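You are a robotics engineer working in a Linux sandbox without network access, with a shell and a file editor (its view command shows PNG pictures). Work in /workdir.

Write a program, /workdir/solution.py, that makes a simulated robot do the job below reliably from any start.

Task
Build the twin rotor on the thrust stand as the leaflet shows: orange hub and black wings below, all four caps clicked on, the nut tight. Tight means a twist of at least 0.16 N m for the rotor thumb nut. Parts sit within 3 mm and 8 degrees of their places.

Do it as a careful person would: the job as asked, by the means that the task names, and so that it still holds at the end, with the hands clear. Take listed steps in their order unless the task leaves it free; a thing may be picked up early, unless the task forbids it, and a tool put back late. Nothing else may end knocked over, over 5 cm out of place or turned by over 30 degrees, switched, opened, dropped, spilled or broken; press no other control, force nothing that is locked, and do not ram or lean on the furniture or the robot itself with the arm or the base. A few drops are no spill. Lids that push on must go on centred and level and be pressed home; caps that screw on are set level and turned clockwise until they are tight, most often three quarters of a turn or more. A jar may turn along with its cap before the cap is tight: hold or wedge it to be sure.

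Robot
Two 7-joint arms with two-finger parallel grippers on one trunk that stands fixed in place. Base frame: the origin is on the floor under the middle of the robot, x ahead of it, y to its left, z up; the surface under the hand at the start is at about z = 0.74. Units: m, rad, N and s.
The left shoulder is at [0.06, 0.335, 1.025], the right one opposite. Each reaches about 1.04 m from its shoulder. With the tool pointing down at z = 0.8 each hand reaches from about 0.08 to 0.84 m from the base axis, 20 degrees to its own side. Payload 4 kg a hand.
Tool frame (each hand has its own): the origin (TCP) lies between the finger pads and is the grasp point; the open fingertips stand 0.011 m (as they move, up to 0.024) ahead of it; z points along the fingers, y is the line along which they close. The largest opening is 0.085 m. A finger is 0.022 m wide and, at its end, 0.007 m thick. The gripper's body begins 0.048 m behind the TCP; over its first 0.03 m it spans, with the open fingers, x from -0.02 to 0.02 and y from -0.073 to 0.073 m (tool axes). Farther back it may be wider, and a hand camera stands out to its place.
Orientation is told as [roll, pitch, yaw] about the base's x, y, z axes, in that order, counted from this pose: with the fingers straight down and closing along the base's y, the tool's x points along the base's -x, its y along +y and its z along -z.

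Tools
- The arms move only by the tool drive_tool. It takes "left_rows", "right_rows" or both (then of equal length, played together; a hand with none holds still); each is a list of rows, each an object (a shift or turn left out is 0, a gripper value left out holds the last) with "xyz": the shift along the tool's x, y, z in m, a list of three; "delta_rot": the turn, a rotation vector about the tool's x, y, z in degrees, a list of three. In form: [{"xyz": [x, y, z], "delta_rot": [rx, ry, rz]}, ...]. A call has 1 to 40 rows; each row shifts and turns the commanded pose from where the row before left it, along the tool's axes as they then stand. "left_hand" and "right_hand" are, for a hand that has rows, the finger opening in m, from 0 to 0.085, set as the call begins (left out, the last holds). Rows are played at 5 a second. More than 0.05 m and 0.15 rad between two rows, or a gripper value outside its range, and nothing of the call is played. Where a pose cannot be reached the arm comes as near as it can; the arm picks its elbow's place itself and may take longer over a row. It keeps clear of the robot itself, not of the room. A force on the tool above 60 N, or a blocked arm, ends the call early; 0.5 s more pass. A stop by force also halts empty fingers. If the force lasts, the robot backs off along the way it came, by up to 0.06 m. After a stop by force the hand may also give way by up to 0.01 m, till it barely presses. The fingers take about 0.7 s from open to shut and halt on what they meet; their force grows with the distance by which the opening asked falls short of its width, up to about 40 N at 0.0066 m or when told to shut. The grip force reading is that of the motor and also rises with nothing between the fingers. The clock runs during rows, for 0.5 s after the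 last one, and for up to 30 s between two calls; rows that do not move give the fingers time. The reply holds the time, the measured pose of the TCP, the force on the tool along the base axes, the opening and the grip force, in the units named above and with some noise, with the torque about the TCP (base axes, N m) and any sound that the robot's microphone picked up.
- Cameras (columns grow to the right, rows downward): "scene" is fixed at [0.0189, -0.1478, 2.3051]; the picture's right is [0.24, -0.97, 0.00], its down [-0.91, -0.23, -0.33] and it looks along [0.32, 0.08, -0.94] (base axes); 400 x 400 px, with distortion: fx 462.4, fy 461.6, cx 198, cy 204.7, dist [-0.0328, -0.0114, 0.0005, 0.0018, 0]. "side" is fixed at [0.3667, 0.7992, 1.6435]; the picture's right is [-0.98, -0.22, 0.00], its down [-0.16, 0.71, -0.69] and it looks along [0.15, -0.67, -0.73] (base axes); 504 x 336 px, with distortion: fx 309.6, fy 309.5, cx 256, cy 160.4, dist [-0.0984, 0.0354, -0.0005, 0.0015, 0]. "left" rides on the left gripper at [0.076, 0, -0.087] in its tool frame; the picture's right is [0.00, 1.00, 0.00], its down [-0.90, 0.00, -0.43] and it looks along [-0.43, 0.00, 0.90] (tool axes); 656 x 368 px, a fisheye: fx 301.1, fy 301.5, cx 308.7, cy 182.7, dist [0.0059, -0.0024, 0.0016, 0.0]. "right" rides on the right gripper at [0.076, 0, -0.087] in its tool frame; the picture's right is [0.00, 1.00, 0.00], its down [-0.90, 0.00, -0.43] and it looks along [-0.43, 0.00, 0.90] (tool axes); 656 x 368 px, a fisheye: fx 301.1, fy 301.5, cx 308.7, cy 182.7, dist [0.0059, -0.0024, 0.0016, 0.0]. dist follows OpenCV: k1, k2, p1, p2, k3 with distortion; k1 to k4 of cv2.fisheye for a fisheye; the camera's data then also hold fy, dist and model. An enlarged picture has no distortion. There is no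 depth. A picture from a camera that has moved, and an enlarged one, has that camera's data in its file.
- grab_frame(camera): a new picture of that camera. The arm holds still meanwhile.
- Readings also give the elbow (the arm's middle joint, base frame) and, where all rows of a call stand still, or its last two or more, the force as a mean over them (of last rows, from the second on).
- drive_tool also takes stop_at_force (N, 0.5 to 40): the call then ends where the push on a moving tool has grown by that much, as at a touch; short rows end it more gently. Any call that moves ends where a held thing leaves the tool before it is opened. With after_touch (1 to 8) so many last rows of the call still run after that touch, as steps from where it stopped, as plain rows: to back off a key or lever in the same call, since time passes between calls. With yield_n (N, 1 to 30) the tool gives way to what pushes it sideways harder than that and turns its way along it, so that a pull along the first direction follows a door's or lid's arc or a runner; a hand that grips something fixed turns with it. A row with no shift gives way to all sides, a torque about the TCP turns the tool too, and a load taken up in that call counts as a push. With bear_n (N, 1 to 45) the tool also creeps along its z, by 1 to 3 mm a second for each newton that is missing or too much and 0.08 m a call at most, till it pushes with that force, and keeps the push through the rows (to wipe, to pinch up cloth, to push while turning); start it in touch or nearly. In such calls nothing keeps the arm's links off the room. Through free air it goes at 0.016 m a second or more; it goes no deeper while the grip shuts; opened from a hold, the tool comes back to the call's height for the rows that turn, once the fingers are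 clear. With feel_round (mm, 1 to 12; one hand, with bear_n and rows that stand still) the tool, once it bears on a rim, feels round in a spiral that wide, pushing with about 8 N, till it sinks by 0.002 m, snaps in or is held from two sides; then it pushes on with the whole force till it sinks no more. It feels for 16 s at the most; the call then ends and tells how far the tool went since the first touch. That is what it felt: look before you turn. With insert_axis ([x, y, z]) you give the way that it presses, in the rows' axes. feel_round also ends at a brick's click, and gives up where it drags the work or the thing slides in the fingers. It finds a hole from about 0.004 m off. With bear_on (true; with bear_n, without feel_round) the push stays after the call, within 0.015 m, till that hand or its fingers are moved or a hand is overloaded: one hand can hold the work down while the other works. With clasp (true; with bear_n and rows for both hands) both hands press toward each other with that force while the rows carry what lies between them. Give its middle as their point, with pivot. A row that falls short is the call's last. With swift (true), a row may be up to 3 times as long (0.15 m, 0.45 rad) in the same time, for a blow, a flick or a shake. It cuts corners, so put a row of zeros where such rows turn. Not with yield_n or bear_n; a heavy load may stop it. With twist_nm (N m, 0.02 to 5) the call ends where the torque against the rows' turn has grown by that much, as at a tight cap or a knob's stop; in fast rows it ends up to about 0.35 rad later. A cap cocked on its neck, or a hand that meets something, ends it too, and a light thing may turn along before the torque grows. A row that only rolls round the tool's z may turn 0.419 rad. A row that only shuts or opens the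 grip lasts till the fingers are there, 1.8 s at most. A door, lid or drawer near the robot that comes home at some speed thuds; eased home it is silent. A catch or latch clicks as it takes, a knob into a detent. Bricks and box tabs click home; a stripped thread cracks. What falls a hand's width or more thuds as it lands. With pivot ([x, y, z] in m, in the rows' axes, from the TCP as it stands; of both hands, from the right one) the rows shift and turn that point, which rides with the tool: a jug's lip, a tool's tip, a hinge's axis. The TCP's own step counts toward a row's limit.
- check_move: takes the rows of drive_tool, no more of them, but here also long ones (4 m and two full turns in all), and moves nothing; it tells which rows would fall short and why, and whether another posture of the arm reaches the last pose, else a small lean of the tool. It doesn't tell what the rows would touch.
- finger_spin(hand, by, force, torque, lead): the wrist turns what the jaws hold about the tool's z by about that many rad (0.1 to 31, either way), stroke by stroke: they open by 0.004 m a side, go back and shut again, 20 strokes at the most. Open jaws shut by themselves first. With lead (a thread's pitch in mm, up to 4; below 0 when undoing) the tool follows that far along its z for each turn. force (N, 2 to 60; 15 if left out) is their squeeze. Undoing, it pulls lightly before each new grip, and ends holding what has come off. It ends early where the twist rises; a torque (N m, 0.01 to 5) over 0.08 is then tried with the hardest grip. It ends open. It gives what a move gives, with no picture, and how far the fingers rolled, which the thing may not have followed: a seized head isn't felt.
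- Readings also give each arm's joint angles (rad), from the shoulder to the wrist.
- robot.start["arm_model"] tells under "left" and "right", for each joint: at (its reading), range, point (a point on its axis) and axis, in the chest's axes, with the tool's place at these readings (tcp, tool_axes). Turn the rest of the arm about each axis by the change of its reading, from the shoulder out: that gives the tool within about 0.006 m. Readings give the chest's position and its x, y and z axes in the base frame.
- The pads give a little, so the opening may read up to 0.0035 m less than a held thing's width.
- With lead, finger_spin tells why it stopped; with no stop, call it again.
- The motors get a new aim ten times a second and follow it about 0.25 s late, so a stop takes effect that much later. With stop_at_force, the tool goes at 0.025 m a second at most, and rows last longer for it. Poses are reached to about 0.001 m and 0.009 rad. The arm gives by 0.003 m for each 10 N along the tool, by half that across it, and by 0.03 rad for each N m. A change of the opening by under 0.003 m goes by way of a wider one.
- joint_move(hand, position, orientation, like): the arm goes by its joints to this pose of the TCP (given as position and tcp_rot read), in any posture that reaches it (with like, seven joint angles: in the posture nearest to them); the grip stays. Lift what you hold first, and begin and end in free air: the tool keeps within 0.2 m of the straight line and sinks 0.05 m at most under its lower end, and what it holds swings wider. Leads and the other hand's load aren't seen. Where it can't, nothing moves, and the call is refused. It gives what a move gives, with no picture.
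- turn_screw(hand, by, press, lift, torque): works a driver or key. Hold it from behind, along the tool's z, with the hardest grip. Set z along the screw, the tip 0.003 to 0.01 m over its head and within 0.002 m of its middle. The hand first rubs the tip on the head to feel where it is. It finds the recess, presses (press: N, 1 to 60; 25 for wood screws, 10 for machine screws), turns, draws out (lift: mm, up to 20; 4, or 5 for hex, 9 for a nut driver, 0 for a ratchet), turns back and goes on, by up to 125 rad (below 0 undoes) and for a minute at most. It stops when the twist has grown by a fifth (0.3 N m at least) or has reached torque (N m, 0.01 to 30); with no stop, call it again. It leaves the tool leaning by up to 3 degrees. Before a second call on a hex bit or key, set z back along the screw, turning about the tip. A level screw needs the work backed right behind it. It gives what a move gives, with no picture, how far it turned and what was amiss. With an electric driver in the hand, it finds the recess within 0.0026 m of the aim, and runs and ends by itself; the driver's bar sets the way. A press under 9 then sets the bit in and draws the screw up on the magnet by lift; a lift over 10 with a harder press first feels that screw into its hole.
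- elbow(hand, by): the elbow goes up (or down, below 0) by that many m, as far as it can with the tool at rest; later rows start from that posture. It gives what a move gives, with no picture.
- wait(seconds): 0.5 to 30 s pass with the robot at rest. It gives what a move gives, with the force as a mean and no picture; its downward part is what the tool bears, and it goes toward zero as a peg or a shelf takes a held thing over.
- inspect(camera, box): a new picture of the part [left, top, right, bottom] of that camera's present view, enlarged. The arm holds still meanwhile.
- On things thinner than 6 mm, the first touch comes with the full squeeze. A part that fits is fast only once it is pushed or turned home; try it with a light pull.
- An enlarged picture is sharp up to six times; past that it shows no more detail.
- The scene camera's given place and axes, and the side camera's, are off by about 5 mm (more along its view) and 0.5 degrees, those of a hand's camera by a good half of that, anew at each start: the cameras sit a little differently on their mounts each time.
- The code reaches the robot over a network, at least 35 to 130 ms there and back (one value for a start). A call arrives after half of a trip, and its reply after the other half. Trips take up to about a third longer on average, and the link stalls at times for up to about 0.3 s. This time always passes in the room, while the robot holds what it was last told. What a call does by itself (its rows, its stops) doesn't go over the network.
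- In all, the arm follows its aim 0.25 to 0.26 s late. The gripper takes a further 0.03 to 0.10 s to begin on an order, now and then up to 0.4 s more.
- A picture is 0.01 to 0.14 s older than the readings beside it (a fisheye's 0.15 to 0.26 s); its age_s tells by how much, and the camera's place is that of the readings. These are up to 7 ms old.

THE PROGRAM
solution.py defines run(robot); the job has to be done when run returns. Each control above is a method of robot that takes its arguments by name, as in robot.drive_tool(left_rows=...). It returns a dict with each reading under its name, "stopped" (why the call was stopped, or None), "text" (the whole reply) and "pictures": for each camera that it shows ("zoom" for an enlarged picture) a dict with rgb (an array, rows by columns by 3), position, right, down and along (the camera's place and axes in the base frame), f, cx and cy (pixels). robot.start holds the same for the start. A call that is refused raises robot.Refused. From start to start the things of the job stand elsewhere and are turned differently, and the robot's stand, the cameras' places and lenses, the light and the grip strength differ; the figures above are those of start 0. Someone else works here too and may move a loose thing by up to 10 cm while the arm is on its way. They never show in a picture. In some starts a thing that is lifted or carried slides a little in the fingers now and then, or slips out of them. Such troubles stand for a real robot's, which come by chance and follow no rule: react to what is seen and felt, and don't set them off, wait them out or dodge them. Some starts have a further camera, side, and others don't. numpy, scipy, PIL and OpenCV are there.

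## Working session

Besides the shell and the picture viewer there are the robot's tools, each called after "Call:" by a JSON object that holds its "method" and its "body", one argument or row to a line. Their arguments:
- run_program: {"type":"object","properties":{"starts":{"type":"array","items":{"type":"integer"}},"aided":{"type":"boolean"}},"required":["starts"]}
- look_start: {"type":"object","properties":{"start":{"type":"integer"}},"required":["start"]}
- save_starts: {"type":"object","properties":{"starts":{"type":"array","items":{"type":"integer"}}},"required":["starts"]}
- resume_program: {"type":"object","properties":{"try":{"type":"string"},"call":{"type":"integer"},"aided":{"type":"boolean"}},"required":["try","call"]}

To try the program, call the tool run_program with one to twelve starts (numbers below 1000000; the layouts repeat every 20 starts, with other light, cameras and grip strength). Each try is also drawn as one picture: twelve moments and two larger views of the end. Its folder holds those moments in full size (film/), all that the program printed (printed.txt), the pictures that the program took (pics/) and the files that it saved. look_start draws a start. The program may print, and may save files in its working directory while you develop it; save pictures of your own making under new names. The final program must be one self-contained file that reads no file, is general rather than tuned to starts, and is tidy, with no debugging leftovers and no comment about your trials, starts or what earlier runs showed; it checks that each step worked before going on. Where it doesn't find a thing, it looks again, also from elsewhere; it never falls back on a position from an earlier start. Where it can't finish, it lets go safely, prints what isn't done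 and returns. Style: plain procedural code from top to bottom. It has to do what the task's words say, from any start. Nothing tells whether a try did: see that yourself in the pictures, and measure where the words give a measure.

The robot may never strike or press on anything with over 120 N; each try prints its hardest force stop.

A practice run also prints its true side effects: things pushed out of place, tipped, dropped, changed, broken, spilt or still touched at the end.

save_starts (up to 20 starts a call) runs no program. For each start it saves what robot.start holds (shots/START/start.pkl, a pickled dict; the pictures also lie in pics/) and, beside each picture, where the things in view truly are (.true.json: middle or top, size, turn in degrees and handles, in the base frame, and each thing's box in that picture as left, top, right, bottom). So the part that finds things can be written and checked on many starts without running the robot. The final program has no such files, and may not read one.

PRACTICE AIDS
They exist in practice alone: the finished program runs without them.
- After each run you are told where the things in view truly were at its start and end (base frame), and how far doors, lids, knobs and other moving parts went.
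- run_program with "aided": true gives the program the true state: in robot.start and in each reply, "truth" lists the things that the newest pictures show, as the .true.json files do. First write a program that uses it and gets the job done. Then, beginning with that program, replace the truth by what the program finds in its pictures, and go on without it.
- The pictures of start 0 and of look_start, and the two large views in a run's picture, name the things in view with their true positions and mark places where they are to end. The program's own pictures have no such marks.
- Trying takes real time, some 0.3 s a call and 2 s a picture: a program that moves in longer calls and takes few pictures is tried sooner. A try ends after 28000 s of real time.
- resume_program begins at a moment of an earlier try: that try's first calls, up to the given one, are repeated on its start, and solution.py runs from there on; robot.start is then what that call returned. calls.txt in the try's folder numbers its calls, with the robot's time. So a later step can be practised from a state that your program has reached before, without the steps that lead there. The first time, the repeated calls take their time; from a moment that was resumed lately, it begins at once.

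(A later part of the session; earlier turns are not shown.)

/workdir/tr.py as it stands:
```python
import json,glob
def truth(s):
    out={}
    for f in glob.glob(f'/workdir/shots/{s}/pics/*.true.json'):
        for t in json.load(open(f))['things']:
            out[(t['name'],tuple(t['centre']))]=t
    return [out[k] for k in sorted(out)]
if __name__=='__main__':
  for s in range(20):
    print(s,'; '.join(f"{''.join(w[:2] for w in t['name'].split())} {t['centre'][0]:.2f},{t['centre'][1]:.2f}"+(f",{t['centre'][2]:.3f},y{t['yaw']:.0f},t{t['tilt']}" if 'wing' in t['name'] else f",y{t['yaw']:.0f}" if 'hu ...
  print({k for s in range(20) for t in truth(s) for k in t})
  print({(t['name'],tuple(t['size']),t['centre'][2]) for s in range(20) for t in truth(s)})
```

```bash
cd /workdir; cat src/j_work.py hooks.py mk.sh
```

```text
# ---------------------------------------------------------------- picking up

def portrait(robot, hand, kind, place, margin=0.012):
    """A picture of a part and its close surroundings."""
    corners = SHAPES[kind]["corners"]
    return snap(robot, hand, carried(place, corners).mean(0),
                np.linalg.norm(np.ptp(corners, axis=0)) / 2 + margin)


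def ending_in(path, tool):
    """A path shifted and turned from its viewpoint on, so that it ends in a tool frame."""
    return np.vstack([path[:2], path[2:] + tool_pose(tool, path[-1, 5]) - path[-1]])


def grips_it(hand, kind):
    return -3.5 * MM < arms[hand]["width"] - WIDTH[kind] < 1.5 * MM


def check_grip(hand, kind):
    if not grips_it(hand, kind):
        raise Setback(f"the fingers are {arms[hand]['width'] / MM:.1f} mm apart")


def look_closely(robot, plan):
    """Goes to the viewpoint of a part and measures where it lies; a wing is seen twice."""
    hand, part, path = plan["hand"], plan["part"], plan["fetch"]
    kind, pictures = part["kind"], []
    if "wing" in kind:
        set_out(robot, hand, path, 2, opening=0.085)
        pictures.append(portrait(robot, hand, kind, part["place"]))
    set_out(robot, hand, path, 3, opening=plan["opening"], first=2 * len(pictures))
    pictures.append(portrait(robot, hand, kind, part["place"]))
    screens = screens_near(part)
    place, _ = fit(SHAPES[kind], part["place"], pictures, looseness(kind), screens,
                   spans=(4, 2.5, 1.5, 1, 0.6, 0.6))
    _, share = fit(SHAPES[kind], place, pictures[-1:], np.zeros(6), screens, spans=(0.6,))
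    detail("   seen", fmt(place), "%.2f" % share, "moved", fmt(inverse(part["place"]) @ place))  # dev
    if share < 0.6 or gap(place, part["place"]) > 0.006:
        world["doubts"].append((kind, part["place"]))
        raise Setback("it isn't where it was")
    part["place"] = unrolled(place) if "wing" in kind else place


def pick_up(robot, plan):
    """Picks a part up; the arm's load then tells its frame in the tool's."""
    hand, part = plan["hand"], plan["part"]
    kind, arm = part["kind"], arms[hand]
    look_closely(robot, plan)
    path = ending_in(plan["fetch"], part["place"] @ plan["grasp"])
    keep_way(hand, path)
    travel(robot, hand, np.vstack([between(path[2:4], 0.005), between(path[3:], 0.003)]),
           rest=1, stop_at_force=7)
    drive(robot, hand, [], rest=3, opening=0.0)
    detail("   shut", "%.1f" % (arm["width"] * 1000), arm["force"], DEV["reply"][hand + "_grip_force"], fmt(inverse(tool_frame(path[-1])) @ arm["tool"]))  # dev
    if not grips_it(hand, kind):
        drive(robot, hand, [], rest=3, opening=plan["opening"])
        raise Setback("the fingers didn't get it")
    held = inverse(arm["tool"]) @ part["place"] @ plan["picked"]
    if "wing" in kind:
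        held = unrolled(held, np.array([0.0, 1.0, 0.0]))
    held[1, 3] = 0.0
    arm["load"] = {"part": part, "held": held}
    world["things"] = without(part, world["things"])
    withdraw(robot, hand)
    check_grip(hand, kind)


# ---------------------------------------------------------------- measuring before a part goes on

def outline_shift(model, first, second, picture, screens):
    """How far the edges of a shape in a picture are apart for two frames of it."""
    points, normals = visible_edges(model, second, picture, screens)
    shifts = pixels(picture, carried(second, points)) - pixels(picture, carried(first, points))
    return np.sqrt(np.mean((shifts * normals).sum(1) ** 2)) * pixel_size(picture, second)


def measure_held(picture, load):
    """Measures a part in the fingers; tells whether it has slid there."""
    kind, tool = load["part"]["kind"], picture["tool"]
    model, expected = SHAPES[kind], tool @ load["held"]
    screens = screens_of(thing for thing in world["things"] if thing.get("mounted"))
    twist = 3 if PERIOD[kind] else 0
    if PERIOD[kind] and "wing" not in kind:
        expected = best_places(model, expected @ grid(0, 0, 0, 0, 0, (15, 1.5)), [picture], MM)[0]
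    pads = frame(*(tool @ [0, 0, 0.012, 1])[:3], yaw=heading(tool @ frame(yaw=np.pi / 2)) - np.pi / 2)
    place, share = fit(model, expected, [picture], [0.25, 0.3, 0.25, 0.2, 0.2, twist], screens,
                       pivot=pads, spans=(1.5, 1, 0.6, 0.5))
    slides = pads @ grid((9, 1.5), 0, (9, 1.5), 0, (15, 3), 0) @ inverse(pads) @ expected
    slid, slid_share = max((fit(model, guess, [picture], [2, 0.3, 4, 0.5, 6, twist], screens,
                                prior=expected, pivot=pads, spans=(1.5, 1, 0.6, 0.5, 0.5, 0.5))
                            for guess in [place, *best_places(model, slides, [picture], 1.5 * MM,
                                                              screens, 3)]),
                           key=lambda result: result[1] - 10 * np.linalg.norm(result[0][:, 3] - place[:, 3]))
    detail("   held", fmt(inverse(tool @ load["held"]) @ place), "%.2f" % share, "slid", fmt(inverse(tool @ load["held"]) @ slid), "%.2f" % slid_share, "shift %.2f" % (1000 * outline_shift(model, place, slid, picture, screens)))  # dev
    if max(share, slid_share) < 0.4:
        raise Setback("it doesn't show in the fingers as it should")
    has_slid = (slid_share > share + 0.15
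                and outline_shift(model, place, slid, picture, screens) > 0.55 * MM)
    load["held"] = inverse(picture["reading"]) @ (slid if has_slid else place)
    return has_slid


def turn_hub(hub, place):
    """Notes a new frame of a hub, which takes its wings and caps along."""
    change = place @ inverse(hub["place"])
    for thing in world["things"]:
        if thing is hub or thing.get("base") == hub["kind"]:
            thing["place"] = change @ thing["place"]


def measure_hub(picture, hub, screens=()):
    """Measures how far a hub has turned on the shaft."""
    model, screens = SHAPES[hub["kind"]], screens_near(hub) + list(screens)
    place = hub["place"].copy()
    place[:2, 3] = world["stand"][:2, 3]
    place = best_places(model, place @ grid(0, 0, 0, 0, 0, (18, 1.5)), [picture], MM, screens)[0]
    place, share = fit(model, place, [picture], [0.3, 0.3, 0.05, 0, 0, 2], screens,
                       spans=(1.5, 1, 0.6, 0.5))
    detail("   hub", fmt(inverse(world["stand"]) @ place), "%.2f" % share)  # dev
    if share > 0.55:
        turn_hub(hub, place)


# ---------------------------------------------------------------- putting on and putting down

# Sideways shifts (mm) with which a part is tried again where it doesn't go on.
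NUDGES = [(0, 0), (0, 0), (0.9, 0), (-0.9, 0), (0, 0.9), (0, -0.9), (2, 0), (-2, 0)]
# How far above its seat the nut comes to rest on the thread, and the thread's pitch (mm).
THREAD, PITCH = 8 * MM, 1.25


def load_frame(hand):
    return arms[hand]["tool"] @ arms[hand]["load"]["held"]


def height_over(hand, seat):
    return load_frame(hand)[2, 3] - seat[2, 3]


def pose_over(hand, seat, height):
    """The tool's pose that has its load at a height over a seat."""
    return shifted(tool_pose(seat @ inverse(arms[hand]["load"]["held"]), arms[hand]["aim"][5]),
                   dz=height)


def lower(robot, hand, seat, stages, force):
    """Lowers the load through stages of (height over its seat, step) until it bears with a force."""
    poses = [arms[hand]["aim"]]
    for height, step in stages:
        goal = pose_over(hand, seat, height)
        if goal[2] < poses[-1][2]:
            poses += list(between([poses[-1], goal], step)[1:])
    reply = drive(robot, hand, poses[1:], rest=1, stop_at_force=force)
    detail("   lower to %.1f:" % (stages[-1][0] * 1000), fmt(inverse(seat) @ load_frame(hand)), arms[hand]["force"], "STOP" if reply["stopped"] else "", sounds(reply))  # dev
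    return reply


def slide_on(robot, hand, seat, rim):
    """Slides the load down its shaft or pin, slowly past each edge; returns the last reply."""
    narrow = rim - 0.022 if rim > 0.03 else rim - 0.004
    stages = [(rim + 0.002, 0.002), (narrow, 0.0012), (0.004, 0.005 if rim > 0.03 else 0.002),
              (-0.003, 0.0015)]
    for count, (x, y) in enumerate(NUDGES):
        nudged = seat @ frame(x * MM, y * MM)
        if count:
            travel(robot, hand, [pose_over(hand, nudged, height_over(hand, seat) + 0.004)], rest=1)
        reply = lower(robot, hand, nudged, stages, 10)
        check_grip(hand, arms[hand]["load"]["part"]["kind"])
        if height_over(hand, seat) < min(0.005, rim / 2):
            return reply
    return None


def bring_path(hand, goal, seat):
    """The path on which the load, as it is held, comes to a seat, and what that takes."""
    load = arms[hand]["load"]
    kind, held = load["part"]["kind"], load["held"][None]
    paths = place_paths(hand, seat @ inverse(held), goal)
    cost = path_costs(hand, paths, kind, held, WIDTH[kind] + 0.008, world["things"], slack=0.0015)
    return paths[0], cost[0]


def line_up(robot, plan):
    """Measures the load, and the hub that it goes on, and brings it plumb above its seat."""
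    hand, goal = plan["hand"], plan["goal"]
    kind, load, base = goal["kind"], arms[hand]["load"], named(goal["base"], world["things"])
    check_grip(hand, kind)
    if "hub" in goal["base"]:
        picture = snap(robot, hand, (load_frame(hand) + base["place"])[:3, 3] / 2, 0.07)
        has_slid = measure_held(picture, load)
        measure_hub(picture, base, [(SHAPES[kind]["solids"], load_frame(hand))])
    else:
        has_slid = measure_held(portrait(robot, hand, kind, load_frame(hand)), load)
    seat = base["place"] @ goal["local"] @ plan["placed"]
    if has_slid and np.isinf(bring_path(hand, goal, seat)[1]):
        raise Setback("it has slid too far in the fingers")
    plan["bring"] = ending_in(plan["bring"], frame(z=0.002) @ seat @ inverse(load["held"]))
    keep_way(hand, plan["bring"])
    travel(robot, hand, plan["bring"][2:4], rest=1, step=0.012)


def take_up_again(robot, hand, seat):
    """Follows a part that has left the fingers over its seat, and grips it there."""
    kind = arms[hand]["load"]["part"]["kind"]
    drive(robot, hand, [], rest=3, opening=WIDTH[kind] + 0.008)
    reply = lower(robot, hand, seat, [(0.001, 0.004)], 7)
    drive(robot, hand, [], rest=3, opening=WIDTH[kind] + 0.008 if reply["stopped"] else 0.0)
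    check_grip(hand, kind)
    return reply


def thread_on(robot, plan):
    """Brings the load down its shaft or pin as far as it slides; returns the last reply."""
    hand, goal = plan["hand"], plan["goal"]
    base, short = named(goal["base"], world["things"]), THREAD * (goal["kind"] == "nut")
    landing = goal["local"] @ plan["placed"] @ frame(z=short)
    try:
        set_out(robot, hand, plan["bring"], 3)
        for _ in range(2):
            line_up(robot, plan)
            if reply := slide_on(robot, hand, base["place"] @ landing, goal["rim"] - short):
                return reply
            travel(robot, hand, plan["bring"][3:1:-1], rest=3, step=0.012)
    except Setback:
        if grips_it(hand, goal["kind"]) or gap(load_frame(hand), base["place"] @ landing) > 0.004:
            raise
        return take_up_again(robot, hand, base["place"] @ landing)
    raise Setback("it doesn't go on")


def click_on(robot, hand, seat, reply):
    """Presses a cap until it snaps onto its pin."""
    for force in (20, 35):
        if "snap" not in reply["text"]:
            reply = lower(robot, hand, seat, [(-0.0006 * force, 0.001)], force)
    if "snap" not in reply["text"] and height_over(hand, seat) > 0.0005:
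        raise Setback("it doesn't click on")


def spin(robot, hand, by):
    """Turns the nut; returns how far the fingers rolled and whether it then bore the full twist."""
    arm = arms[hand]
    wrist = arm["joints"][6]
    reply = note(robot.finger_spin(hand=hand, by=by, force=15, torque=0.3, lead=np.sign(by) * PITCH))
    arm["aim"] = tool_pose(arm["tool"], arm["aim"][5] + wrist - arm["joints"][6])
    detail("   spin", fmt(load_frame(hand)), arm["force"], arm["width"], reply["stopped"], [k for k in reply if not re.match("left|right|chest", k)], "\n      " + extra(reply))  # dev
    return abs(reply["fingers rolled"]), "rose to the torque asked for" in reply["text"]


def screw_on(robot, hand):
    """Spins the nut down until it is tight and turns no more; backs it off if it binds early."""
    start, turned = arms[hand]["aim"], 0.0
    for _ in range(10):
        rolled, bears = spin(robot, hand, 31)
        turned += rolled
        if bears and rolled < 0.2:
            if turned / (2 * np.pi) * PITCH * MM > THREAD / 2:
                travel(robot, hand, [start], rest=1)
                return True
            turned -= spin(robot, hand, -turned - 2)[0]
    return False


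def square_hub(robot, hand, hub, local):
    """Turns a hub back to its place by the part that has just gone on its pin."""
    square = named(hub["kind"], finished_rotor())["place"]
    turn = wrap(heading(square) - heading(hub["place"]), np.pi)
    if abs(turn) > 1.5 * DEG:
        turn_hub(hub, hub["place"] @ frame(yaw=turn))
        seat = hub["place"] @ local
        drive(robot, hand, [pose_over(hand, seat, height_over(hand, seat))], rest=2, step=0.002)
        detail("   squared by %.1f" % (turn / DEG))  # dev


def let_go(robot, hand, place, **marks):
    """Takes the push off the load, opens the fingers and notes where the part now is."""
    arm = arms[hand]
    part = arm["load"]["part"]
    if arm["force"][2] > 3:
        drive(robot, hand, [shifted(arm["aim"], dz=arm["tool"][2, 3] - arm["aim"][2])], rest=1)
    if arm["width"] < WIDTH[part["kind"]] + 0.004:
        drive(robot, hand, [], rest=3, opening=WIDTH[part["kind"]] + 0.008)
    part.update(place=place, **marks)
    world["things"].append(part)
    arm["load"] = None


def shows_in_place(robot, hand, part):
    """Whether a picture shows a part on its seat; it also tells how its hub is turned."""
    kind = part["kind"]
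    picture = snap(robot, hand, part["place"][:3, 3] + [0, 0, 0.01], 0.07)
    if "hub" in kind or "hub" in part["base"]:
        measure_hub(picture, part if "hub" in kind else named(part["base"], world["things"]))
    sigma = [0.5, 0.5, 3, 0, 3 * ("wing" in kind), 3 * (PERIOD[kind] > 0)]
    place, share = fit(SHAPES[kind], part["place"], [picture], sigma, screens_near(part))
    detail("   after", fmt(inverse(part["place"]) @ place), "%.2f" % share)  # dev
    return share > 0.4 and abs(place[2, 3] - part["place"][2, 3]) < 0.003


def check_seated(robot, hand, part, viewpoint):
    """Looks at a part that has been put on, and from high above if that leaves a doubt."""
    rise = shifted(arms[hand]["aim"], dz=viewpoint[2] - arms[hand]["aim"][2])
    travel(robot, hand, [rise, viewpoint], rest=3, step=0.012)
    if shows_in_place(robot, hand, part):
        return
    withdraw(robot, hand)
    point = carried(part["place"], np.array([[0, 0, 0.01]]))[0]
    for pose in view_poses(hand, point, 0.3, 0.0, SIDE[hand] * np.array([100, 190, 250]) * DEG):
        drive(robot, hand, [pose], rest=3, opening=0.085)
        if shows_in_place(robot, hand, part):
            return
    world["things"] = without(part, world["things"])
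    raise Setback("it doesn't show in its place")


def put_on(robot, plan):
    """Puts the load on its shaft or pin, makes it fast and checks that it sits there."""
    hand, goal = plan["hand"], plan["goal"]
    kind, base, local = goal["kind"], named(goal["base"], world["things"]), goal["local"] @ plan["placed"]
    reply = thread_on(robot, plan)
    if kind == "cap":
        click_on(robot, hand, base["place"] @ local, reply)
    if kind == "nut" and not screw_on(robot, hand):
        print("Not done: the nut doesn't come tight")
    if "hub" in goal["base"]:
        square_hub(robot, hand, base, local)
    let_go(robot, hand, base["place"] @ local, mounted=True, base=goal["base"])
    path = plan["bring"]
    check_seated(robot, hand, plan["part"],
                 path[2] if "hub" in goal["base"] else shifted(path[4], dz=0.035))


def put_down(robot, hand, seat, path):
    """Sets the load down on the table."""
    set_out(robot, hand, path, 3)
    lower(robot, hand, seat, [(0.008, 0.004), (-0.005, 0.0015)], 4)
    check_grip(hand, arms[hand]["load"]["part"]["kind"])
    let_go(robot, hand, load_frame(hand))


def unload(robot, hand):
    """Sets down what a hand still holds after a setback."""
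    arm = arms[hand]
    if arm["load"] and not grips_it(hand, arm["load"]["part"]["kind"]):
        arm["load"] = None
    for spot in free_seats(arm["load"]["part"]) if arm["load"] else []:
        goal, kind = table_goal(None, spot), arm["load"]["part"]["kind"]
        for seat in spot @ likenesses(kind)[::1 if PERIOD[kind] else 3]:
            path, cost = bring_path(hand, goal, seat)
            if cost < 3 and in_reach(robot, hand, path):
                return put_down(robot, hand, seat, path)
    return None


# ---------------------------------------------------------------- the job

def steps_done():
    return sum("base" in thing for thing in world["things"])


def choose_plan(robot, failures):
    """The easiest way to go on that the arms can follow; ways that have failed count as harder."""
    options = next_plans(steps_done())
    options.sort(key=lambda plan: plan["cost"] + 0.6 * failures.count((plan["hand"], plan["grip"])))
    for plan in options[:12]:
        if all(in_reach(robot, plan["hand"], plan[path]) for path in ("fetch", "bring")):
            return plan
        detail("   not in reach", describe(plan), DEV["check"])  # dev
    raise Setback("no way to it is found")


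def clear_hands(robot):
    """Draws both hands back, empties and parks them."""
    for hand in HANDS:
        withdraw(robot, hand)
        unload(robot, hand)
        park(robot, hand)


def do_step(robot, look_first):
    """Puts on the next part, looking round again after each setback; tells whether it is on."""
    index, failures, plan = steps_done(), [], None
    for _ in range(14):
        try:
            if look_first:
                clear_hands(robot)
                take_stock(robot)
            look_first, plan = False, None
            plan = choose_plan(robot, failures)
            log(plan["goal"]["kind"], describe(plan))  # dev
            pick_up(robot, plan)
            if plan["goal"]["base"] == "table":
                put_down(robot, plan["hand"], plan["goal"]["seat"] @ plan["placed"], plan["bring"])
            else:
                put_on(robot, plan)
            park(robot, plan["hand"])
        except (Setback, robot.Refused) as setback:
            print(f"{STEPS[index][0]}: {setback}")
            log("   SETBACK", setback)  # dev
            failures.append(plan and (plan["hand"], plan["grip"]))
            look_first = True
        if steps_done() > index or failures.count(None) > 2:
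            break
    return steps_done() > index, look_first


def build(robot, look_first=True):
    worked = True
    while worked and steps_done() < len(STEPS):
        checkpoint(steps_done())  # dev
        worked, look_first = do_step(robot, look_first)
    for _ in range(3):
        try:
            clear_hands(robot)
            break
        except (Setback, robot.Refused) as setback:
            print(f"clearing the hands: {setback}")
    if steps_done() < len(STEPS):
        print("Not done:", ", ".join(kind for kind, _, _ in STEPS[steps_done():]))


def run(robot):
    wake(robot)
    build(robot)


# ================================================================ DEV HOOKS
import pickle, time, re, copy
np.set_printoptions(precision=2, suppress=True, linewidth=170)
T0 = time.time()
DEV = {"n": 0, "t": 0, "calls": 0}
def fmt(T):
    return '[%.1f %.1f %.1f | %.1f %.1f %.1f]' % (*(T[:3,3]*1000), *Rotation.from_matrix(T[:3,:3]).as_euler('xyz',degrees=True))
_snap, _run = snap, run
class Proxy:
    def __init__(self, robot): self._r = robot; self.start = robot.start; self.Refused = robot.Refused
    def __getattr__(self, name):
        def call(**kw):
            DEV["calls"] += 1
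            try: r = getattr(self._r, name)(**kw)
            except self._r.Refused as e:
                detail("REFUSED", name, e); raise
            if name == "finger_spin" and "fingers rolled" not in r:
                detail("NO KEY", list(r)); r["fingers rolled"] = float(r["text"].split("fingers rolled:")[1].split()[0])
            if name == "check_move": DEV["check"] = r["text"][:200]
            if "t" in r: DEV["t"] = r["t"]; DEV["reply"] = r
            with open("replies.txt", "a") as f:
                f.write("%d %s %s\n%s\n" % (DEV["calls"], name, {k: (len(v) if k.endswith("rows") else v) for k, v in kw.items()}, r.get("text")))
            return r
        return call
def extra(reply):
    return " / ".join(l for l in reply["text"].splitlines() if not re.match("t:|left_|right_|chest|(left|right) joints allow", l))
def sounds(reply):
    return " ".join(l for l in reply["text"].splitlines() if re.search("sound|click|thud|crack|microphone|heard", l))
def snap(robot, hand, point, radius):
    p = _snap(robot, hand, point, radius)
    DEV["n"] += 1
    q = {k: v for k, v in p.items() if k not in ("tones", "image")}
    q["png"] = cv2.imencode(".png", p["image"][:, :, ::-1])[1]; q["t"] = DEV["t"]
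    q["calibration"] = arms[hand]["calibration"].copy(); q["things"] = world.get("things"); q["grey"] = arms[hand].get("grey")
    pickle.dump(q, open("s%03d.pkl" % DEV["n"], "wb"))
    p["n"] = DEV["n"]
    return p
def detail(*a):
    with open("detail.txt", "a") as f: print("[%.0f/%.0f c%d #%d]" % (DEV["t"], time.time() - T0, DEV["calls"], DEV["n"]), *a, file=f)
def log(*a):
    detail(*a)
def describe(pl):
    G = pl['hold']; t = lean(G @ FINGERS_DOWN) / DEG * (1 if G[2, 0] <= 1e-6 else -1)
    return '%s tilt %+.0f grip %d cost %.1f from %s to %s' % (pl['hand'], t, pl['grip'], pl['cost'], fmt(pl["part"]["place"]), pl['goal']['base'] if pl['goal']['base'] != 'table' else 'TABLE ' + fmt(pl['goal']['seat']))
def checkpoint(index):
    A = {h: dict(a, lens=dict(a["lens"], rgb=np.zeros(a["lens"]["rgb"].shape[:2] + (0,)))) for h, a in arms.items()}
    pickle.dump((world, A, DEV["calls"], DEV["n"]), open("state%02d.pkl" % index, "wb"))
    detail("checkpoint", index)
def restore(robot, blob):
    W, A, DEV["calls"], DEV["n"] = pickle.loads(blob)
    world.update(W)
    for h in HANDS: arms[h].update(A[h])
    note(robot.start)
    return Proxy(robot)
def run(robot):
    _run(Proxy(robot))
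    print("steps %d" % steps_done(), "sim %.0f s, real %.0f s, %d pictures" % (DEV["t"], time.time() - T0, DEV["n"]))
#!/bin/bash
cd /workdir
if [ $# -eq 0 ]; then cat src/*.py | grep -v '# dev$' > solution.py; else cat src/*.py "$@" > solution.py; fi
python -m py_compile solution.py && wc -l solution.py
```

```bash
cd /workdir; tail -n 22 runs/016_start2/detail.txt | cut -c1-420; echo ------; tail -n 16 runs/016_start10/detail.txt | cut -c1-420; echo -----; grep -n "spin" -A1 runs/016_start3/detail.txt | cut -c1-420; grep -c "NO KEY" runs/016_*/detail.txt
```

```text
[861/1754 c327 #70]    seen [510.9 -292.7 739.8 | -0.0 -0.0 0.0] 0.95 moved [0.1 0.1 -0.0 | -0.0 -0.0 0.0]
[868/1760 c329 #70]    shut 30.9 [ 0.1 -0.5  0.1] 39.2 [0.5 0.3 0.5 | 0.1 0.2 0.0]
[874/1774 c332 #71]    held [-0.0 -0.1 -0.0 | -0.0 -0.0 -0.0] 0.99 slid [-0.2 -0.1 -0.3 | -0.1 -0.2 -0.0] 0.98 shift 0.05
[880/1782 c334 #71]    lower to -3.0: [-0.1 -0.0 -0.3 | -0.1 0.2 -0.0] [-1.1 -1.8  4.3]  
[940/1863 c335 #71]    spin [605.3 20.5 929.4 | -0.6 -0.5 -129.4] [-0.4 -0.6 -0.2] 0.0463 None ['stopped', 'text', 't', 'fingers rolled', 'strokes', 'pictures'] 
      fingers rolled: 13.788 / strokes: 5
[1000/1961 c336 #71]    spin [605.3 20.5 928.2 | -0.1 0.1 -129.6] [-0.2  0.4  0.5] 0.047 None ['stopped', 'text', 't', 'fingers rolled', 'strokes', 'pictures'] 
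      fingers rolled: 12.566 / strokes: 5
[1066/2080 c337 #71]    spin [603.9 20.0 926.4 | -0.3 1.0 1.1] [-0.4  0.1  0.4] 0.0461 the twist at the wrist rose to the torque asked for ['stopped', 'text', 't', 'fingers rolled', 'strokes', 'pictures'] 
      fingers rolled: 10.996 / strokes: 6 / stopped: the twist at the wrist rose to the torque asked for
[1078/2102 c338 #71]    spin [603.7 20.1 926.5 | -0.2 1.0 0.4] [0.9 0.2 0.8] 0.0473 the twist at the wrist rose to the torque asked for ['stopped', 'text', 't', 'fingers rolled', 'strokes', 'pictures'] 
      fingers rolled: 0.017 / strokes: 2 / stopped: the twist at the wrist rose to the torque asked for
[1086/2112 c339 #71]    SETBACK the arm fell short
[1131/2204 c366 #81] leaflet 0.79 [833. 305.]; rest 0.97 [636. 295.]; rest 0.91 [ 634. -255.]
[1174/2295 c388 #91] leaflet 0.79 [833. 305.]; rest 0.94 [ 635. -255.]; rest 0.93 [635. 295.]
[1174/2295 c388 #91]    SETBACK no way to it is found
[1226/2389 c412 #101] leaflet 0.79 [833. 305.]; rest 0.96 [636. 295.]; rest 0.84 [ 634. -255.]
[1276/2488 c436 #111] leaflet 0.79 [833. 305.]; rest 0.95 [635. 295.]; rest 0.90 [ 635. -255.]
[1276/2488 c436 #111]    SETBACK no way to it is found
[1326/2568 c460 #121] leaflet 0.79 [833. 305.]; rest 0.96 [636. 295.]; rest 0.85 [ 634. -255.]
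[1374/2663 c483 #131] leaflet 0.79 [833. 305.]; rest 0.94 [635. 295.]; rest 0.91 [ 635. -255.]
[1374/2663 c483 #131]    SETBACK no way to it is found
------
[1474/3079 c530 #146]    spin [555.1 70.3 928.4 | 0.5 0.2 -125.0] [-0.2  0.4 -0.5] 0.0471 None ['stopped', 'text', 't', 'fingers rolled', 'strokes', 'pictures'] 
      fingers rolled: 12.392 / strokes: 5
[1540/3171 c531 #146]    spin [555.4 70.3 926.6 | 0.6 -1.1 10.5] [ 0.1 -0.3  0.1] 0.0461 the twist at the wrist rose to the torque asked for ['stopped', 'text', 't', 'fingers rolled', 'strokes', 'pictures'] 
      fingers rolled: 10.996 / strokes: 6 / stopped: the twist at the wrist rose to the torque asked for
[1551/3190 c532 #146]    spin [555.2 70.2 926.8 | 0.3 -1.1 10.2] [-0.5  0.1 -0.1] 0.0473 the twist at the wrist rose to the torque asked for ['stopped', 'text', 't', 'fingers rolled', 'strokes', 'pictures'] 
      fingers rolled: 0.017 / strokes: 2 / stopped: the twist at the wrist rose to the torque asked for
[1559/3199 c533 #146]    SETBACK the arm fell short
[1603/3276 c560 #156] leaflet 0.74 [748. 444.]; rest 0.95 [585. 345.]; rest 0.90 [ 584. -205.]
[1646/3358 c582 #166] leaflet 0.74 [748. 444.]; rest 0.95 [585. 345.]; rest 0.91 [ 585. -205.]
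[1646/3358 c582 #166]    SETBACK no way to it is found
[1698/3439 c606 #176] leaflet 0.74 [748. 444.]; rest 0.95 [585. 345.]; rest 0.93 [ 584. -204.]
[1749/3523 c630 #186] leaflet 0.74 [748. 444.]; rest 0.97 [585. 345.]; rest 0.92 [ 584. -205.]
[1749/3523 c630 #186]    SETBACK no way to it is found
[1800/3596 c654 #196] leaflet 0.74 [748. 444.]; rest 0.95 [585. 345.]; rest 0.95 [ 585. -205.]
[1841/3670 c676 #206] leaflet 0.74 [748. 444.]; rest 0.95 [584. 345.]; rest 0.93 [ 585. -205.]
[1841/3670 c676 #206]    SETBACK no way to it is found
-----
141:[973/1944 c343 #71]    spin [555.1 20.0 930.6 | 0.4 0.4 155.1] [-0.8  0.4  0.2] 0.0471 None ['stopped', 'text', 't', 'fingers rolled', 'strokes', 'pictures'] 
142-      fingers rolled: 16.93 / strokes: 6
143:[1033/2054 c344 #71]    spin [555.0 19.8 928.1 | 0.2 -0.4 144.7] [-0.3  0.   0. ] 0.0471 None ['stopped', 'text', 't', 'fingers rolled', 'strokes', 'pictures'] 
144-      fingers rolled: 12.741 / strokes: 5
145:[1085/2145 c345 #71]    spin [555.0 19.9 926.8 | -1.0 0.1 -78.1] [ 0.1 -0.2  0.6] 0.0464 the twist at the wrist rose to the torque asked for ['stopped', 'text', 't', 'fingers rolled', 'strokes', 'pictures'] 
146-      fingers rolled: 7.854 / strokes: 5 / stopped: the twist at the wrist rose to the torque asked for
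147:[1096/2164 c346 #71]    spin [554.9 20.1 926.9 | -0.6 0.3 -82.0] [-0.3  1.   0.1] 0.0469 the twist at the wrist rose to the torque asked for ['stopped', 'text', 't', 'fingers rolled', 'strokes', 'pictures'] 
148-      fingers rolled: 0.035 / strokes: 2 / stopped: the twist at the wrist rose to the torque asked for
runs/016_start10/detail.txt:0
runs/016_start12/detail.txt:0
runs/016_start15/detail.txt:0
runs/016_start16/detail.txt:0
runs/016_start18/detail.txt:0
runs/016_start2/detail.txt:0
runs/016_start3/detail.txt:0
runs/016_start5/detail.txt:0
```

```bash
cd /workdir; cat rep.py; cat dev.py; cat k.py
```

```text
import sys,re
# rep.py run first last : compact view of replies
run,a,b=sys.argv[1],int(sys.argv[2]),int(sys.argv[3]); hand=sys.argv[4]
txt=open(f'/workdir/runs/{run}/replies.txt').read()
for m in re.finditer(r'^(\d+) (\w+) (\{.*?\})\n(.*?)(?=^\d+ \w+ \{|\Z)',txt,re.S|re.M):
    n=int(m[1])
    if a<=n<=b:
        L=m[4].splitlines()
        keep=[l.split(': ',1)[1].replace(', ',' ') for l in L if l.startswith('t:') or (l.startswith(hand+'_') and not re.search('elbow|torque|grip_force|mean',l))]
        other=[l for l in L if not re.match('t:|left_|right_|chest|(left|right) joints allow',l)]
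        print(n,m[2],re.sub(r"['{}]",'',m[3])[:90],'|',' '.join(keep),'|',' / '.join(other)[:int(sys.argv[5]) if len(sys.argv)>5 else 200])
import glob, pickle, sys, time, json
for _f in sorted(glob.glob('/workdir/src/*.py'))+['/workdir/devutil.py']: exec(compile(open(_f).read(),_f,'exec'))
np.set_printoptions(precision=3,suppress=True,linewidth=170)
from tr import truth
def load(f, cal=None):
    q=pickle.load(open(f,'rb')); q['image']=cv2.imdecode(q['png'],1)[:,:,::-1].copy(); q['tones']=np.sqrt(q['image'].astype(np.float32)/255)
    return q if cal is None else placed_picture(q,cal)
def pics(run, *ns):
    fs=[f'/workdir/runs/{run}/s{n:03d}.pkl' for n in ns] if ns else sorted(glob.glob(f'/workdir/runs/{run}/s[0-9]*.pkl'))
    return [load(f) for f in fs]
NAMES={'ring motor':'motor','orange rotor hub':'orange hub','blue rotor hub':'blue hub','black rotor wing':'black wing','white rotor wing':'white wing','spacer sleeve':'spacer','solar panel':'panel','pin cap':'cap','rotor thumb nut':'nut'}
def true_frame(t):
    k=NAMES[t['name']]; T=frame(*t['centre'],0,0,t['yaw']*DEG)
    if 'wing' in k: return T@frame(pitch=(t['tilt']*DEG if t['tilt'] in(3,) else 0))@frame(-.0705,0,-.005)
    return T@frame(z=-t['size'][2]/2)
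def true_parts(s): return [(NAMES[t['name']],true_frame(t)) for t in truth(s%20) if t['name'] in NAMES]
STARTS=[0,1,4,6,7,8,9,11,13,14,17,19]
exec(open('dev.py').read())
class R: start=pickle.load(open('shots/0/start.pkl','rb'))
wake(R)
def desc(pl):
    G=pl['hold']; t=lean(G@FINGERS_DOWN)/DEG*(1 if G[2,0]<=1e-6 else -1)
    return '%s%+.0f(%.1f)'%(pl['hand'][0],t,pl['cost'])
def use_world(things):
    world['things']=things; world['stand']=things[0]['place']; things[0]['mounted']=True
    world['table']=Delaunay(np.vstack([carried(t['place'],SHAPES[t['kind']]['corners'])[:,:2] for t in things if t['kind']!='wall']))
```

```bash
cd /workdir; python rep.py 016_start2 333 342 right; python rep.py 016_start10 528 535 right;  python rep.py 016_start10 528 535 left | head -8; python rep.py 016_start3 341 349 left; python rep.py 016_start3 341 349 right
```

```text
333 drive_tool right_rows: 3 | 876.2 [0.6056 0.0192 0.9743] [0.002 0.0 2.094] [-0.5 0.2 -1.2] 0.0309 [0.614 0.915 0.157 0.649 -0.126 1.585 -1.566] | 
334 drive_tool right_rows: 14, stop_at_force: 10 | 879.6 [0.6053 0.0197 0.9573] [0.0 0.0 2.094] [-1.1 -1.8 4.3] 0.0309 [0.618 0.915 0.157 0.707 -0.124 1.527 -1.564] | 
335 finger_spin hand: right, by: 31, force: 15, torque: 0.3, lead: np.float64(1.25) | 940.2 [0.6054 0.0201 0.955] [0.009 0.012 0.883] [-0.4 -0.6 -0.2] 0.0463 [0.686 0.941 0.398 0.681 -0.323 1.573 -2.698] | fingers rolled: 13.788 / strokes: 5
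336 finger_spin hand: right, by: 31, force: 15, torque: 0.3, lead: np.float64(1.25) | 999.7 [0.605 0.0201 0.9538] [0.0 0.002 0.878] [-0.2 0.4 0.5] 0.047 [0.698 0.929 0.412 0.716 -0.326 1.543 -2.697] | fingers rolled: 12.566 / strokes: 5
337 finger_spin hand: right, by: 31, force: 15, torque: 0.3, lead: np.float64(1.25) | 1066.0 [0.6048 0.0202 0.952] [0.003 -0.014 -3.124] [-0.4 0.1 0.4] 0.0461 [0.569 0.932 0.007 0.684 -0.01 1.539 -0.546] | fingers rolled: 10.996 / strokes: 6 / stopped: the twist at the wrist rose to the torque asked for
338 finger_spin hand: right, by: 31, force: 15, torque: 0.3, lead: np.float64(1.25) | 1077.8 [0.6046 0.0202 0.9521] [0.002 -0.014 -3.136] [0.9 0.2 0.8] 0.0473 [0.569 0.93 0.01 0.686 -0.014 1.538 -0.559] | fingers rolled: 0.017 / strokes: 2 / stopped: the twist at the wrist rose to the torque asked for
339 drive_tool right_rows: 39 | 1085.5 [0.6049 0.0194 0.9533] [0.003 -0.002 0.932] [0.1 -0.9 0.1] 0.0473 [0.293 1.311 -1.864 0.689 1.623 1.955 3.063] | right hand out of reach, approached as far as the arm can: row 30 (row 30: joint 7 at its end (1 is at the shoulder); short by 0.0 m and 0.07 rad)
340 drive_tool left_rows: 1 | 1087.0 [0.6051 0.0193 0.9539] [0.002 -0.002 0.93] [0.5 0.2 0.4] 0.0473 [0.293 1.309 -1.862 0.688 1.623 1.955 3.063] | 
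341 drive_tool right_rows: 19 | 1087.9 [0.6047 0.0185 0.954] [0.002 -0.002 0.93] [0.1 0.4 0.5] 0.0473 [0.284 1.297 -1.819 0.696 1.578 1.936 3.058] | right hand out of reach, approached as far as the arm can: row 1 (row 1: joint 7 at its end (1 is at the shoulder); short by 0.001 m and 0.122 rad)
342 drive_tool right_rows: 2 | 1089.1 [0.5898 0.0109 1.0089] [0.002 -0.007 0.932] [-0.1 -0.7 -1.1] 0.0473 [0.309 1.244 -1.951 0.66 1.663 2.053 3.065] | 
528 drive_tool right_rows: 14, stop_at_force: 10 | 1351.7 [0.5553 0.0702 0.9582] [0.0 -0.004 2.355] [-1.3 -0.1 3.9] 0.0313 [0.745 0.876 0.199 0.785 -0.157 1.492 -1.391] | 
529 finger_spin hand: right, by: 31, force: 15, torque: 0.3, lead: np.float64(1.25) | 1414.7 [0.5553 0.0703 0.9566] [0.003 -0.002 0.79] [-0.1 -0.5 1.2] 0.0471 [0.841 0.892 0.475 0.799 -0.367 1.51 -2.857] | fingers rolled: 14.137 / strokes: 6
530 finger_spin hand: right, by: 31, force: 15, torque: 0.3, lead: np.float64(1.25) | 1473.9 [0.5547 0.0702 0.9546] [-0.007 -0.009 0.96] [-0.2 0.4 -0.5] 0.0471 [0.84 0.88 0.442 0.824 -0.335 1.48 -2.7] | fingers rolled: 12.392 / strokes: 5
531 finger_spin hand: right, by: 31, force: 15, torque: 0.3, lead: np.float64(1.25) | 1539.8 [0.5552 0.07 0.9528] [-0.008 0.014 -2.957] [0.1 -0.3 0.1] 0.0461 [0.667 0.862 -0.03 0.826 0.023 1.436 -0.504] | fingers rolled: 10.996 / strokes: 6 / stopped: the twist at the wrist rose to the torque asked for
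532 finger_spin hand: right, by: 31, force: 15, torque: 0.3, lead: np.float64(1.25) | 1551.3 [0.555 0.07 0.953] [-0.003 0.014 -2.963] [-0.5 0.1 -0.1] 0.0473 [0.67 0.864 -0.026 0.822 0.024 1.442 -0.511] | fingers rolled: 0.017 / strokes: 2 / stopped: the twist at the wrist rose to the torque asked for
533 drive_tool right_rows: 40 | 1558.8 [0.5551 0.0692 0.9543] [0.004 -0.004 1.089] [-0.8 0.7 -0.1] 0.0473 [0.367 1.312 -1.868 0.771 1.593 1.957 3.058] | right hand out of reach, approached as far as the arm can: row 31 (row 31: joint 7 at its end (1 is at the shoulder); short by 0.0 m and 0.122 rad)
534 drive_tool left_rows: 1 | 1560.3 [0.5551 0.0693 0.9546] [0.002 -0.005 1.089] [-0.6 -0.3 -0.3] 0.0473 [0.365 1.311 -1.866 0.773 1.592 1.955 3.056] | 
535 drive_tool right_rows: 21 | 1561.1 [0.555 0.0694 0.9544] [0.002 -0.005 1.089] [0.3 -0.2 0.2] 0.0473 [0.365 1.311 -1.866 0.773 1.592 1.955 3.056] | right hand out of reach, approached as far as the arm can: row 1 (row 1: joint 7 at its end (1 is at the shoulder); short by 0.001 m and 0.122 rad)
528 drive_tool right_rows: 14, stop_at_force: 10 | 1351.7 [0.4223 0.5496 1.0833] [0.0 0.004 2.601] [0.0 0.0 0.1] 0.0236 [-0.503 0.265 0.063 1.426 -0.019 1.447 1.107] | 
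529 finger_spin hand: right, by: 31, force: 15, torque: 0.3, lead: np.float64(1.25) | 1414.7 [0.4224 0.5496 1.0833] [0.0 0.004 2.601] [0.5 1.0 0.6] 0.0236 [-0.503 0.265 0.063 1.426 -0.019 1.449 1.107] | fingers rolled: 14.137 / strokes: 6
530 finger_spin hand: right, by: 31, force: 15, torque: 0.3, lead: np.float64(1.25) | 1473.9 [0.4224 0.5496 1.0833] [0.0 0.004 2.601] [-0.4 -0.7 -0.5] 0.0236 [-0.503 0.265 0.063 1.426 -0.019 1.449 1.107] | fingers rolled: 12.392 / strokes: 5
531 finger_spin hand: right, by: 31, force: 15, torque: 0.3, lead: np.float64(1.25) | 1539.8 [0.4224 0.5496 1.0833] [0.0 0.004 2.601] [0.2 0.5 0.3] 0.0236 [-0.503 0.265 0.063 1.426 -0.019 1.447 1.107] | fingers rolled: 10.996 / strokes: 6 / stopped: the twist at the wrist rose to the torque asked for
532 finger_spin hand: right, by: 31, force: 15, torque: 0.3, lead: np.float64(1.25) | 1551.3 [0.4224 0.5496 1.0833] [0.0 0.004 2.601] [-0.8 1.1 0.7] 0.0236 [-0.503 0.265 0.063 1.426 -0.019 1.449 1.107] | fingers rolled: 0.017 / strokes: 2 / stopped: the twist at the wrist rose to the torque asked for
533 drive_tool right_rows: 40 | 1558.8 [0.4224 0.5496 1.0833] [0.0 0.004 2.601] [0.7 0.3 0.3] 0.0236 [-0.503 0.265 0.063 1.426 -0.019 1.447 1.107] | right hand out of reach, approached as far as the arm can: row 31 (row 31: joint 7 at its end (1 is at the shoulder); short by 0.0 m and 0.122 rad)
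534 drive_tool left_rows: 1 | 1560.3 [0.4219 0.551 1.0831] [0.0 0.004 2.602] [0.8 0.6 0.9] 0.0236 [-0.506 0.265 0.065 1.426 -0.021 1.449 1.112] | 
535 drive_tool right_rows: 21 | 1561.1 [0.4219 0.5509 1.0831] [0.0 0.004 2.601] [-0.6 -0.5 -0.4] 0.0236 [-0.506 0.265 0.065 1.426 -0.021 1.449 1.112] | right hand out of reach, approached as far as the arm can: row 1 (row 1: joint 7 at its end (1 is at the shoulder); short by 0.001 m and 0.122 rad)
341 drive_tool left_rows: 3 | 903.9 [0.556 0.0198 0.9723] [-0.003 0.002 -2.356] [-0.4 0.4 0.4] 0.0311 [0.735 0.731 0.384 1.052 -0.253 1.403 -1.185] | 
342 drive_tool left_rows: 14, stop_at_force: 10 | 907.3 [0.5549 0.0199 0.9591] [-0.003 0.002 -2.356] [0.0 0.4 5.8] 0.0308 [0.737 0.737 0.38 1.084 -0.255 1.367 -1.182] | 
343 finger_spin hand: left, by: 31, force: 15, torque: 0.3, lead: np.float64(1.25) | 972.6 [0.5549 0.0203 0.9573] [-0.007 -0.005 -0.433] [-0.8 0.4 0.2] 0.0471 [0.237 0.824 -0.73 1.077 0.515 1.401 2.702] | fingers rolled: 16.93 / strokes: 6
344 finger_spin hand: left, by: 31, force: 15, torque: 0.3, lead: np.float64(1.25) | 1032.6 [0.5551 0.0199 0.9548] [-0.004 0.009 -0.614] [-0.3 0.0 0.0] 0.0471 [0.229 0.852 -0.78 1.054 0.559 1.438 2.862] | fingers rolled: 12.741 / strokes: 5
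345 finger_spin hand: left, by: 31, force: 15, torque: 0.3, lead: np.float64(1.25) | 1084.9 [0.5554 0.0198 0.9535] [0.016 0.0 1.78] [0.1 -0.2 0.6] 0.0464 [0.433 0.752 -0.255 1.066 0.166 1.353 0.702] | fingers rolled: 7.854 / strokes: 5 / stopped: the twist at the wrist rose to the torque asked for
346 finger_spin hand: left, by: 31, force: 15, torque: 0.3, lead: np.float64(1.25) | 1096.5 [0.5552 0.0199 0.9536] [0.01 -0.002 1.713] [-0.3 1.0 0.1] 0.0469 [0.429 0.752 -0.269 1.068 0.18 1.351 0.761] | fingers rolled: 0.035 / strokes: 2 / stopped: the twist at the wrist rose to the torque asked for
347 drive_tool left_rows: 17 | 1100.6 [0.5553 0.0202 0.956] [-0.005 0.002 -2.351] [0.8 0.8 0.5] 0.0469 [0.672 0.73 0.241 1.086 -0.161 1.347 -1.244] | 
348 drive_tool left_rows: 7 | 1102.6 [0.5551 0.0199 0.9877] [-0.005 0.0 -2.351] [-0.4 0.3 0.2] 0.0469 [0.668 0.714 0.243 1.014 -0.157 1.436 -1.251] | 
349 inspect camera: left, box: [184, 74, 432, 322] |  | 2.30 times; it has an f, cx and cy of its own
341 drive_tool left_rows: 3 | 903.9 [0.4194 -0.5509 1.0803] [0.004 0.002 -2.601] [0.1 0.3 -0.2] 0.0321 [-0.482 0.26 0.098 1.442 -0.026 1.436 1.121] | 
342 drive_tool left_rows: 14, stop_at_force: 10 | 907.3 [0.4193 -0.5509 1.0804] [0.004 0.002 -2.601] [-0.2 1.0 -0.5] 0.0321 [-0.482 0.26 0.098 1.442 -0.026 1.436 1.121] | 
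343 finger_spin hand: left, by: 31, force: 15, torque: 0.3, lead: np.float64(1.25) | 972.6 [0.4194 -0.5509 1.0803] [0.004 0.002 -2.601] [-0.4 -0.1 0.3] 0.0321 [-0.482 0.26 0.098 1.442 -0.026 1.436 1.121] | fingers rolled: 16.93 / strokes: 6
344 finger_spin hand: left, by: 31, force: 15, torque: 0.3, lead: np.float64(1.25) | 1032.6 [0.4194 -0.5509 1.0803] [0.004 0.002 -2.601] [0.6 0.7 0.7] 0.0321 [-0.482 0.26 0.098 1.442 -0.026 1.436 1.121] | fingers rolled: 12.741 / strokes: 5
345 finger_spin hand: left, by: 31, force: 15, torque: 0.3, lead: np.float64(1.25) | 1084.9 [0.4194 -0.5509 1.0803] [0.004 0.002 -2.601] [0.3 0.0 -0.4] 0.0321 [-0.482 0.26 0.098 1.442 -0.026 1.436 1.121] | fingers rolled: 7.854 / strokes: 5 / stopped: the twist at the wrist rose to the torque asked for
346 finger_spin hand: left, by: 31, force: 15, torque: 0.3, lead: np.float64(1.25) | 1096.5 [0.4194 -0.5509 1.0803] [0.004 0.002 -2.601] [0.1 -0.1 -0.5] 0.0321 [-0.482 0.26 0.098 1.442 -0.026 1.436 1.121] | fingers rolled: 0.035 / strokes: 2 / stopped: the twist at the wrist rose to the torque asked for
347 drive_tool left_rows: 17 | 1100.6 [0.4194 -0.5509 1.0803] [0.004 0.002 -2.601] [-0.5 -0.5 -1.2] 0.0321 [-0.482 0.26 0.098 1.442 -0.026 1.436 1.121] | 
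348 drive_tool left_rows: 7 | 1102.6 [0.4194 -0.5509 1.0803] [0.004 0.002 -2.601] [0.0 0.5 -0.6] 0.0321 [-0.482 0.26 0.098 1.442 -0.026 1.436 1.121] | 
349 inspect camera: left, box: [184, 74, 432, 322] |  | 2.30 times; it has an f, cx and cy of its own
```

```bash
cd /workdir; grep -n "wing\|hub\|SETBACK\|after\|lower\|held" runs/016_start15/detail.txt | sed -n 60,140p | cut -c1-260
```

```text
109:[806/1675 c303 #69]    lower to -3.0: [0.8 0.4 12.7 | 0.3 -0.0 0.3] [-0.9  0.2 -0.1] STOP 
110:[809/1684 c305 #69]    lower to -3.0: [0.6 0.5 12.2 | 0.1 -0.2 0.4] [-0.2 -0.6  1.1] STOP 
111:[812/1693 c307 #69]    lower to -3.0: [0.7 0.8 11.0 | 0.3 0.1 0.3] [ 0.2 -2.   1.3] STOP 
112:[815/1701 c309 #69]    lower to -3.0: [0.9 0.3 11.9 | 0.2 -0.1 0.3] [0.1 0.2 0.7] STOP 
113:[819/1709 c311 #69]    lower to -3.0: [0.7 0.4 11.4 | 0.4 0.1 0.3] [ 0.3 -0.1  2.9] STOP 
114:[822/1718 c313 #69]    lower to -3.0: [0.6 0.2 10.7 | 0.5 -0.1 0.2] [ 2.2 -0.1  1.7] STOP 
115:[825/1728 c315 #69]    lower to -3.0: [0.3 0.1 7.3 | 0.1 -0.1 0.2] [ 1.  -0.9 -0.8] STOP 
116:[829/1733 c317 #69]    lower to -3.0: [-0.4 0.1 -1.4 | -0.1 0.1 0.3] [-0.5 -0.6 -0.8]  
118:[835/1743 c321 #70]    hub [-0.0 0.0 134.0 | -0.0 0.0 169.4] 0.48
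119:[835/1743 c321 #70]    after [-0.0 -0.0 -0.2 | 0.0 0.0 0.4] 0.06
120:[840/1751 c324 #71]    hub [-0.1 -0.0 134.0 | -0.0 0.0 -162.2] 0.48
121:[840/1751 c324 #71]    after [0.1 -0.0 -0.1 | 0.0 1.0 -0.5] 0.05
122:[842/1756 c326 #72]    hub [-0.1 0.2 134.0 | -0.0 0.0 -165.7] 0.46
123:[842/1756 c326 #72]    after [0.1 0.1 0.0 | -0.0 0.8 -0.3] 0.17
124:[844/1760 c328 #73]    hub [-0.1 0.1 134.0 | -0.0 0.0 -163.9] 0.45
125:[844/1760 c328 #73]    after [0.1 0.0 0.3 | -0.0 0.6 0.3] 0.25
126:[844/1760 c328 #73]    SETBACK it doesn't show in its place
127:[884/1833 c353 #83] leaflet 0.81 [824. 320.]; rest 0.96 [635. 295.]; rest 0.82 [ 635. -255.]; white wing 0.94 [696. -58.]; cap 0.93 [785. 228.]; cap 0.91 [ 773. -218.]; panel 0.81 [631. 490.]; nut 0.62 [390. 230.]
128:[884/1844 c355 #83] white wing right tilt +25 grip 4 cost 7.1 from [696.3 -58.5 739.6 | 0.0 1.7 97.2] to blue hub
131:[925/1882 c365 #86]    held [-0.0 0.5 -0.1 | 0.0 -0.1 -0.3] 0.86 slid [0.8 0.5 -0.8 | 0.2 -0.3 -0.3] 0.89 shift 0.08
132:[925/1882 c365 #86]    hub [0.2 0.3 134.0 | -0.0 0.0 162.9] 0.53
133:[932/1896 c367 #86]    lower to -3.0: [1.3 0.8 2.8 | 0.2 -0.1 -0.0] [ 2.2 -1.1  6.6]  
134:[937/1909 c371 #87]    hub [0.2 0.1 134.0 | -0.0 0.0 171.6] 0.64
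135:[937/1909 c371 #87]    after [-0.0 -0.0 0.1 | -0.0 -0.1 0.2] 0.00
136:[944/1922 c374 #88]    hub [0.0 -0.2 134.0 | -0.0 -0.0 162.3] 0.47
137:[944/1922 c374 #88]    after [-0.0 0.1 -0.2 | -0.0 -0.2 0.1] 0.10
138:[945/1926 c376 #89]    hub [0.1 -0.1 134.0 | -0.0 -0.0 155.1] 0.43
139:[945/1926 c376 #89]    after [-0.1 0.0 -0.1 | 0.0 -0.5 0.2] 0.12
140:[946/1934 c378 #90]    hub [-0.1 -0.1 134.0 | -0.0 0.0 156.7] 0.39
141:[946/1934 c378 #90]    after [0.1 0.0 -0.3 | -0.0 0.5 -0.3] 0.17
142:[946/1934 c378 #90]    SETBACK it doesn't show in its place
145:[1040/2143 c428 #110]    SETBACK no way to it is found
147:[1150/2372 c474 #130] leaflet 0.81 [824. 320.]; rest 0.94 [635. 295.]; rest 0.90 [ 635. -255.]; white wing 0.65 [625. -25.]; cap 0.86 [785. 228.]; cap 0.82 [ 774. -218.]; panel 0.67 [631. 491.]; nut 0.62 [390. 230.]
148:[1150/2382 c474 #130]    SETBACK no way to it is found
151:[1265/2603 c522 #150]    SETBACK no way to it is found
```

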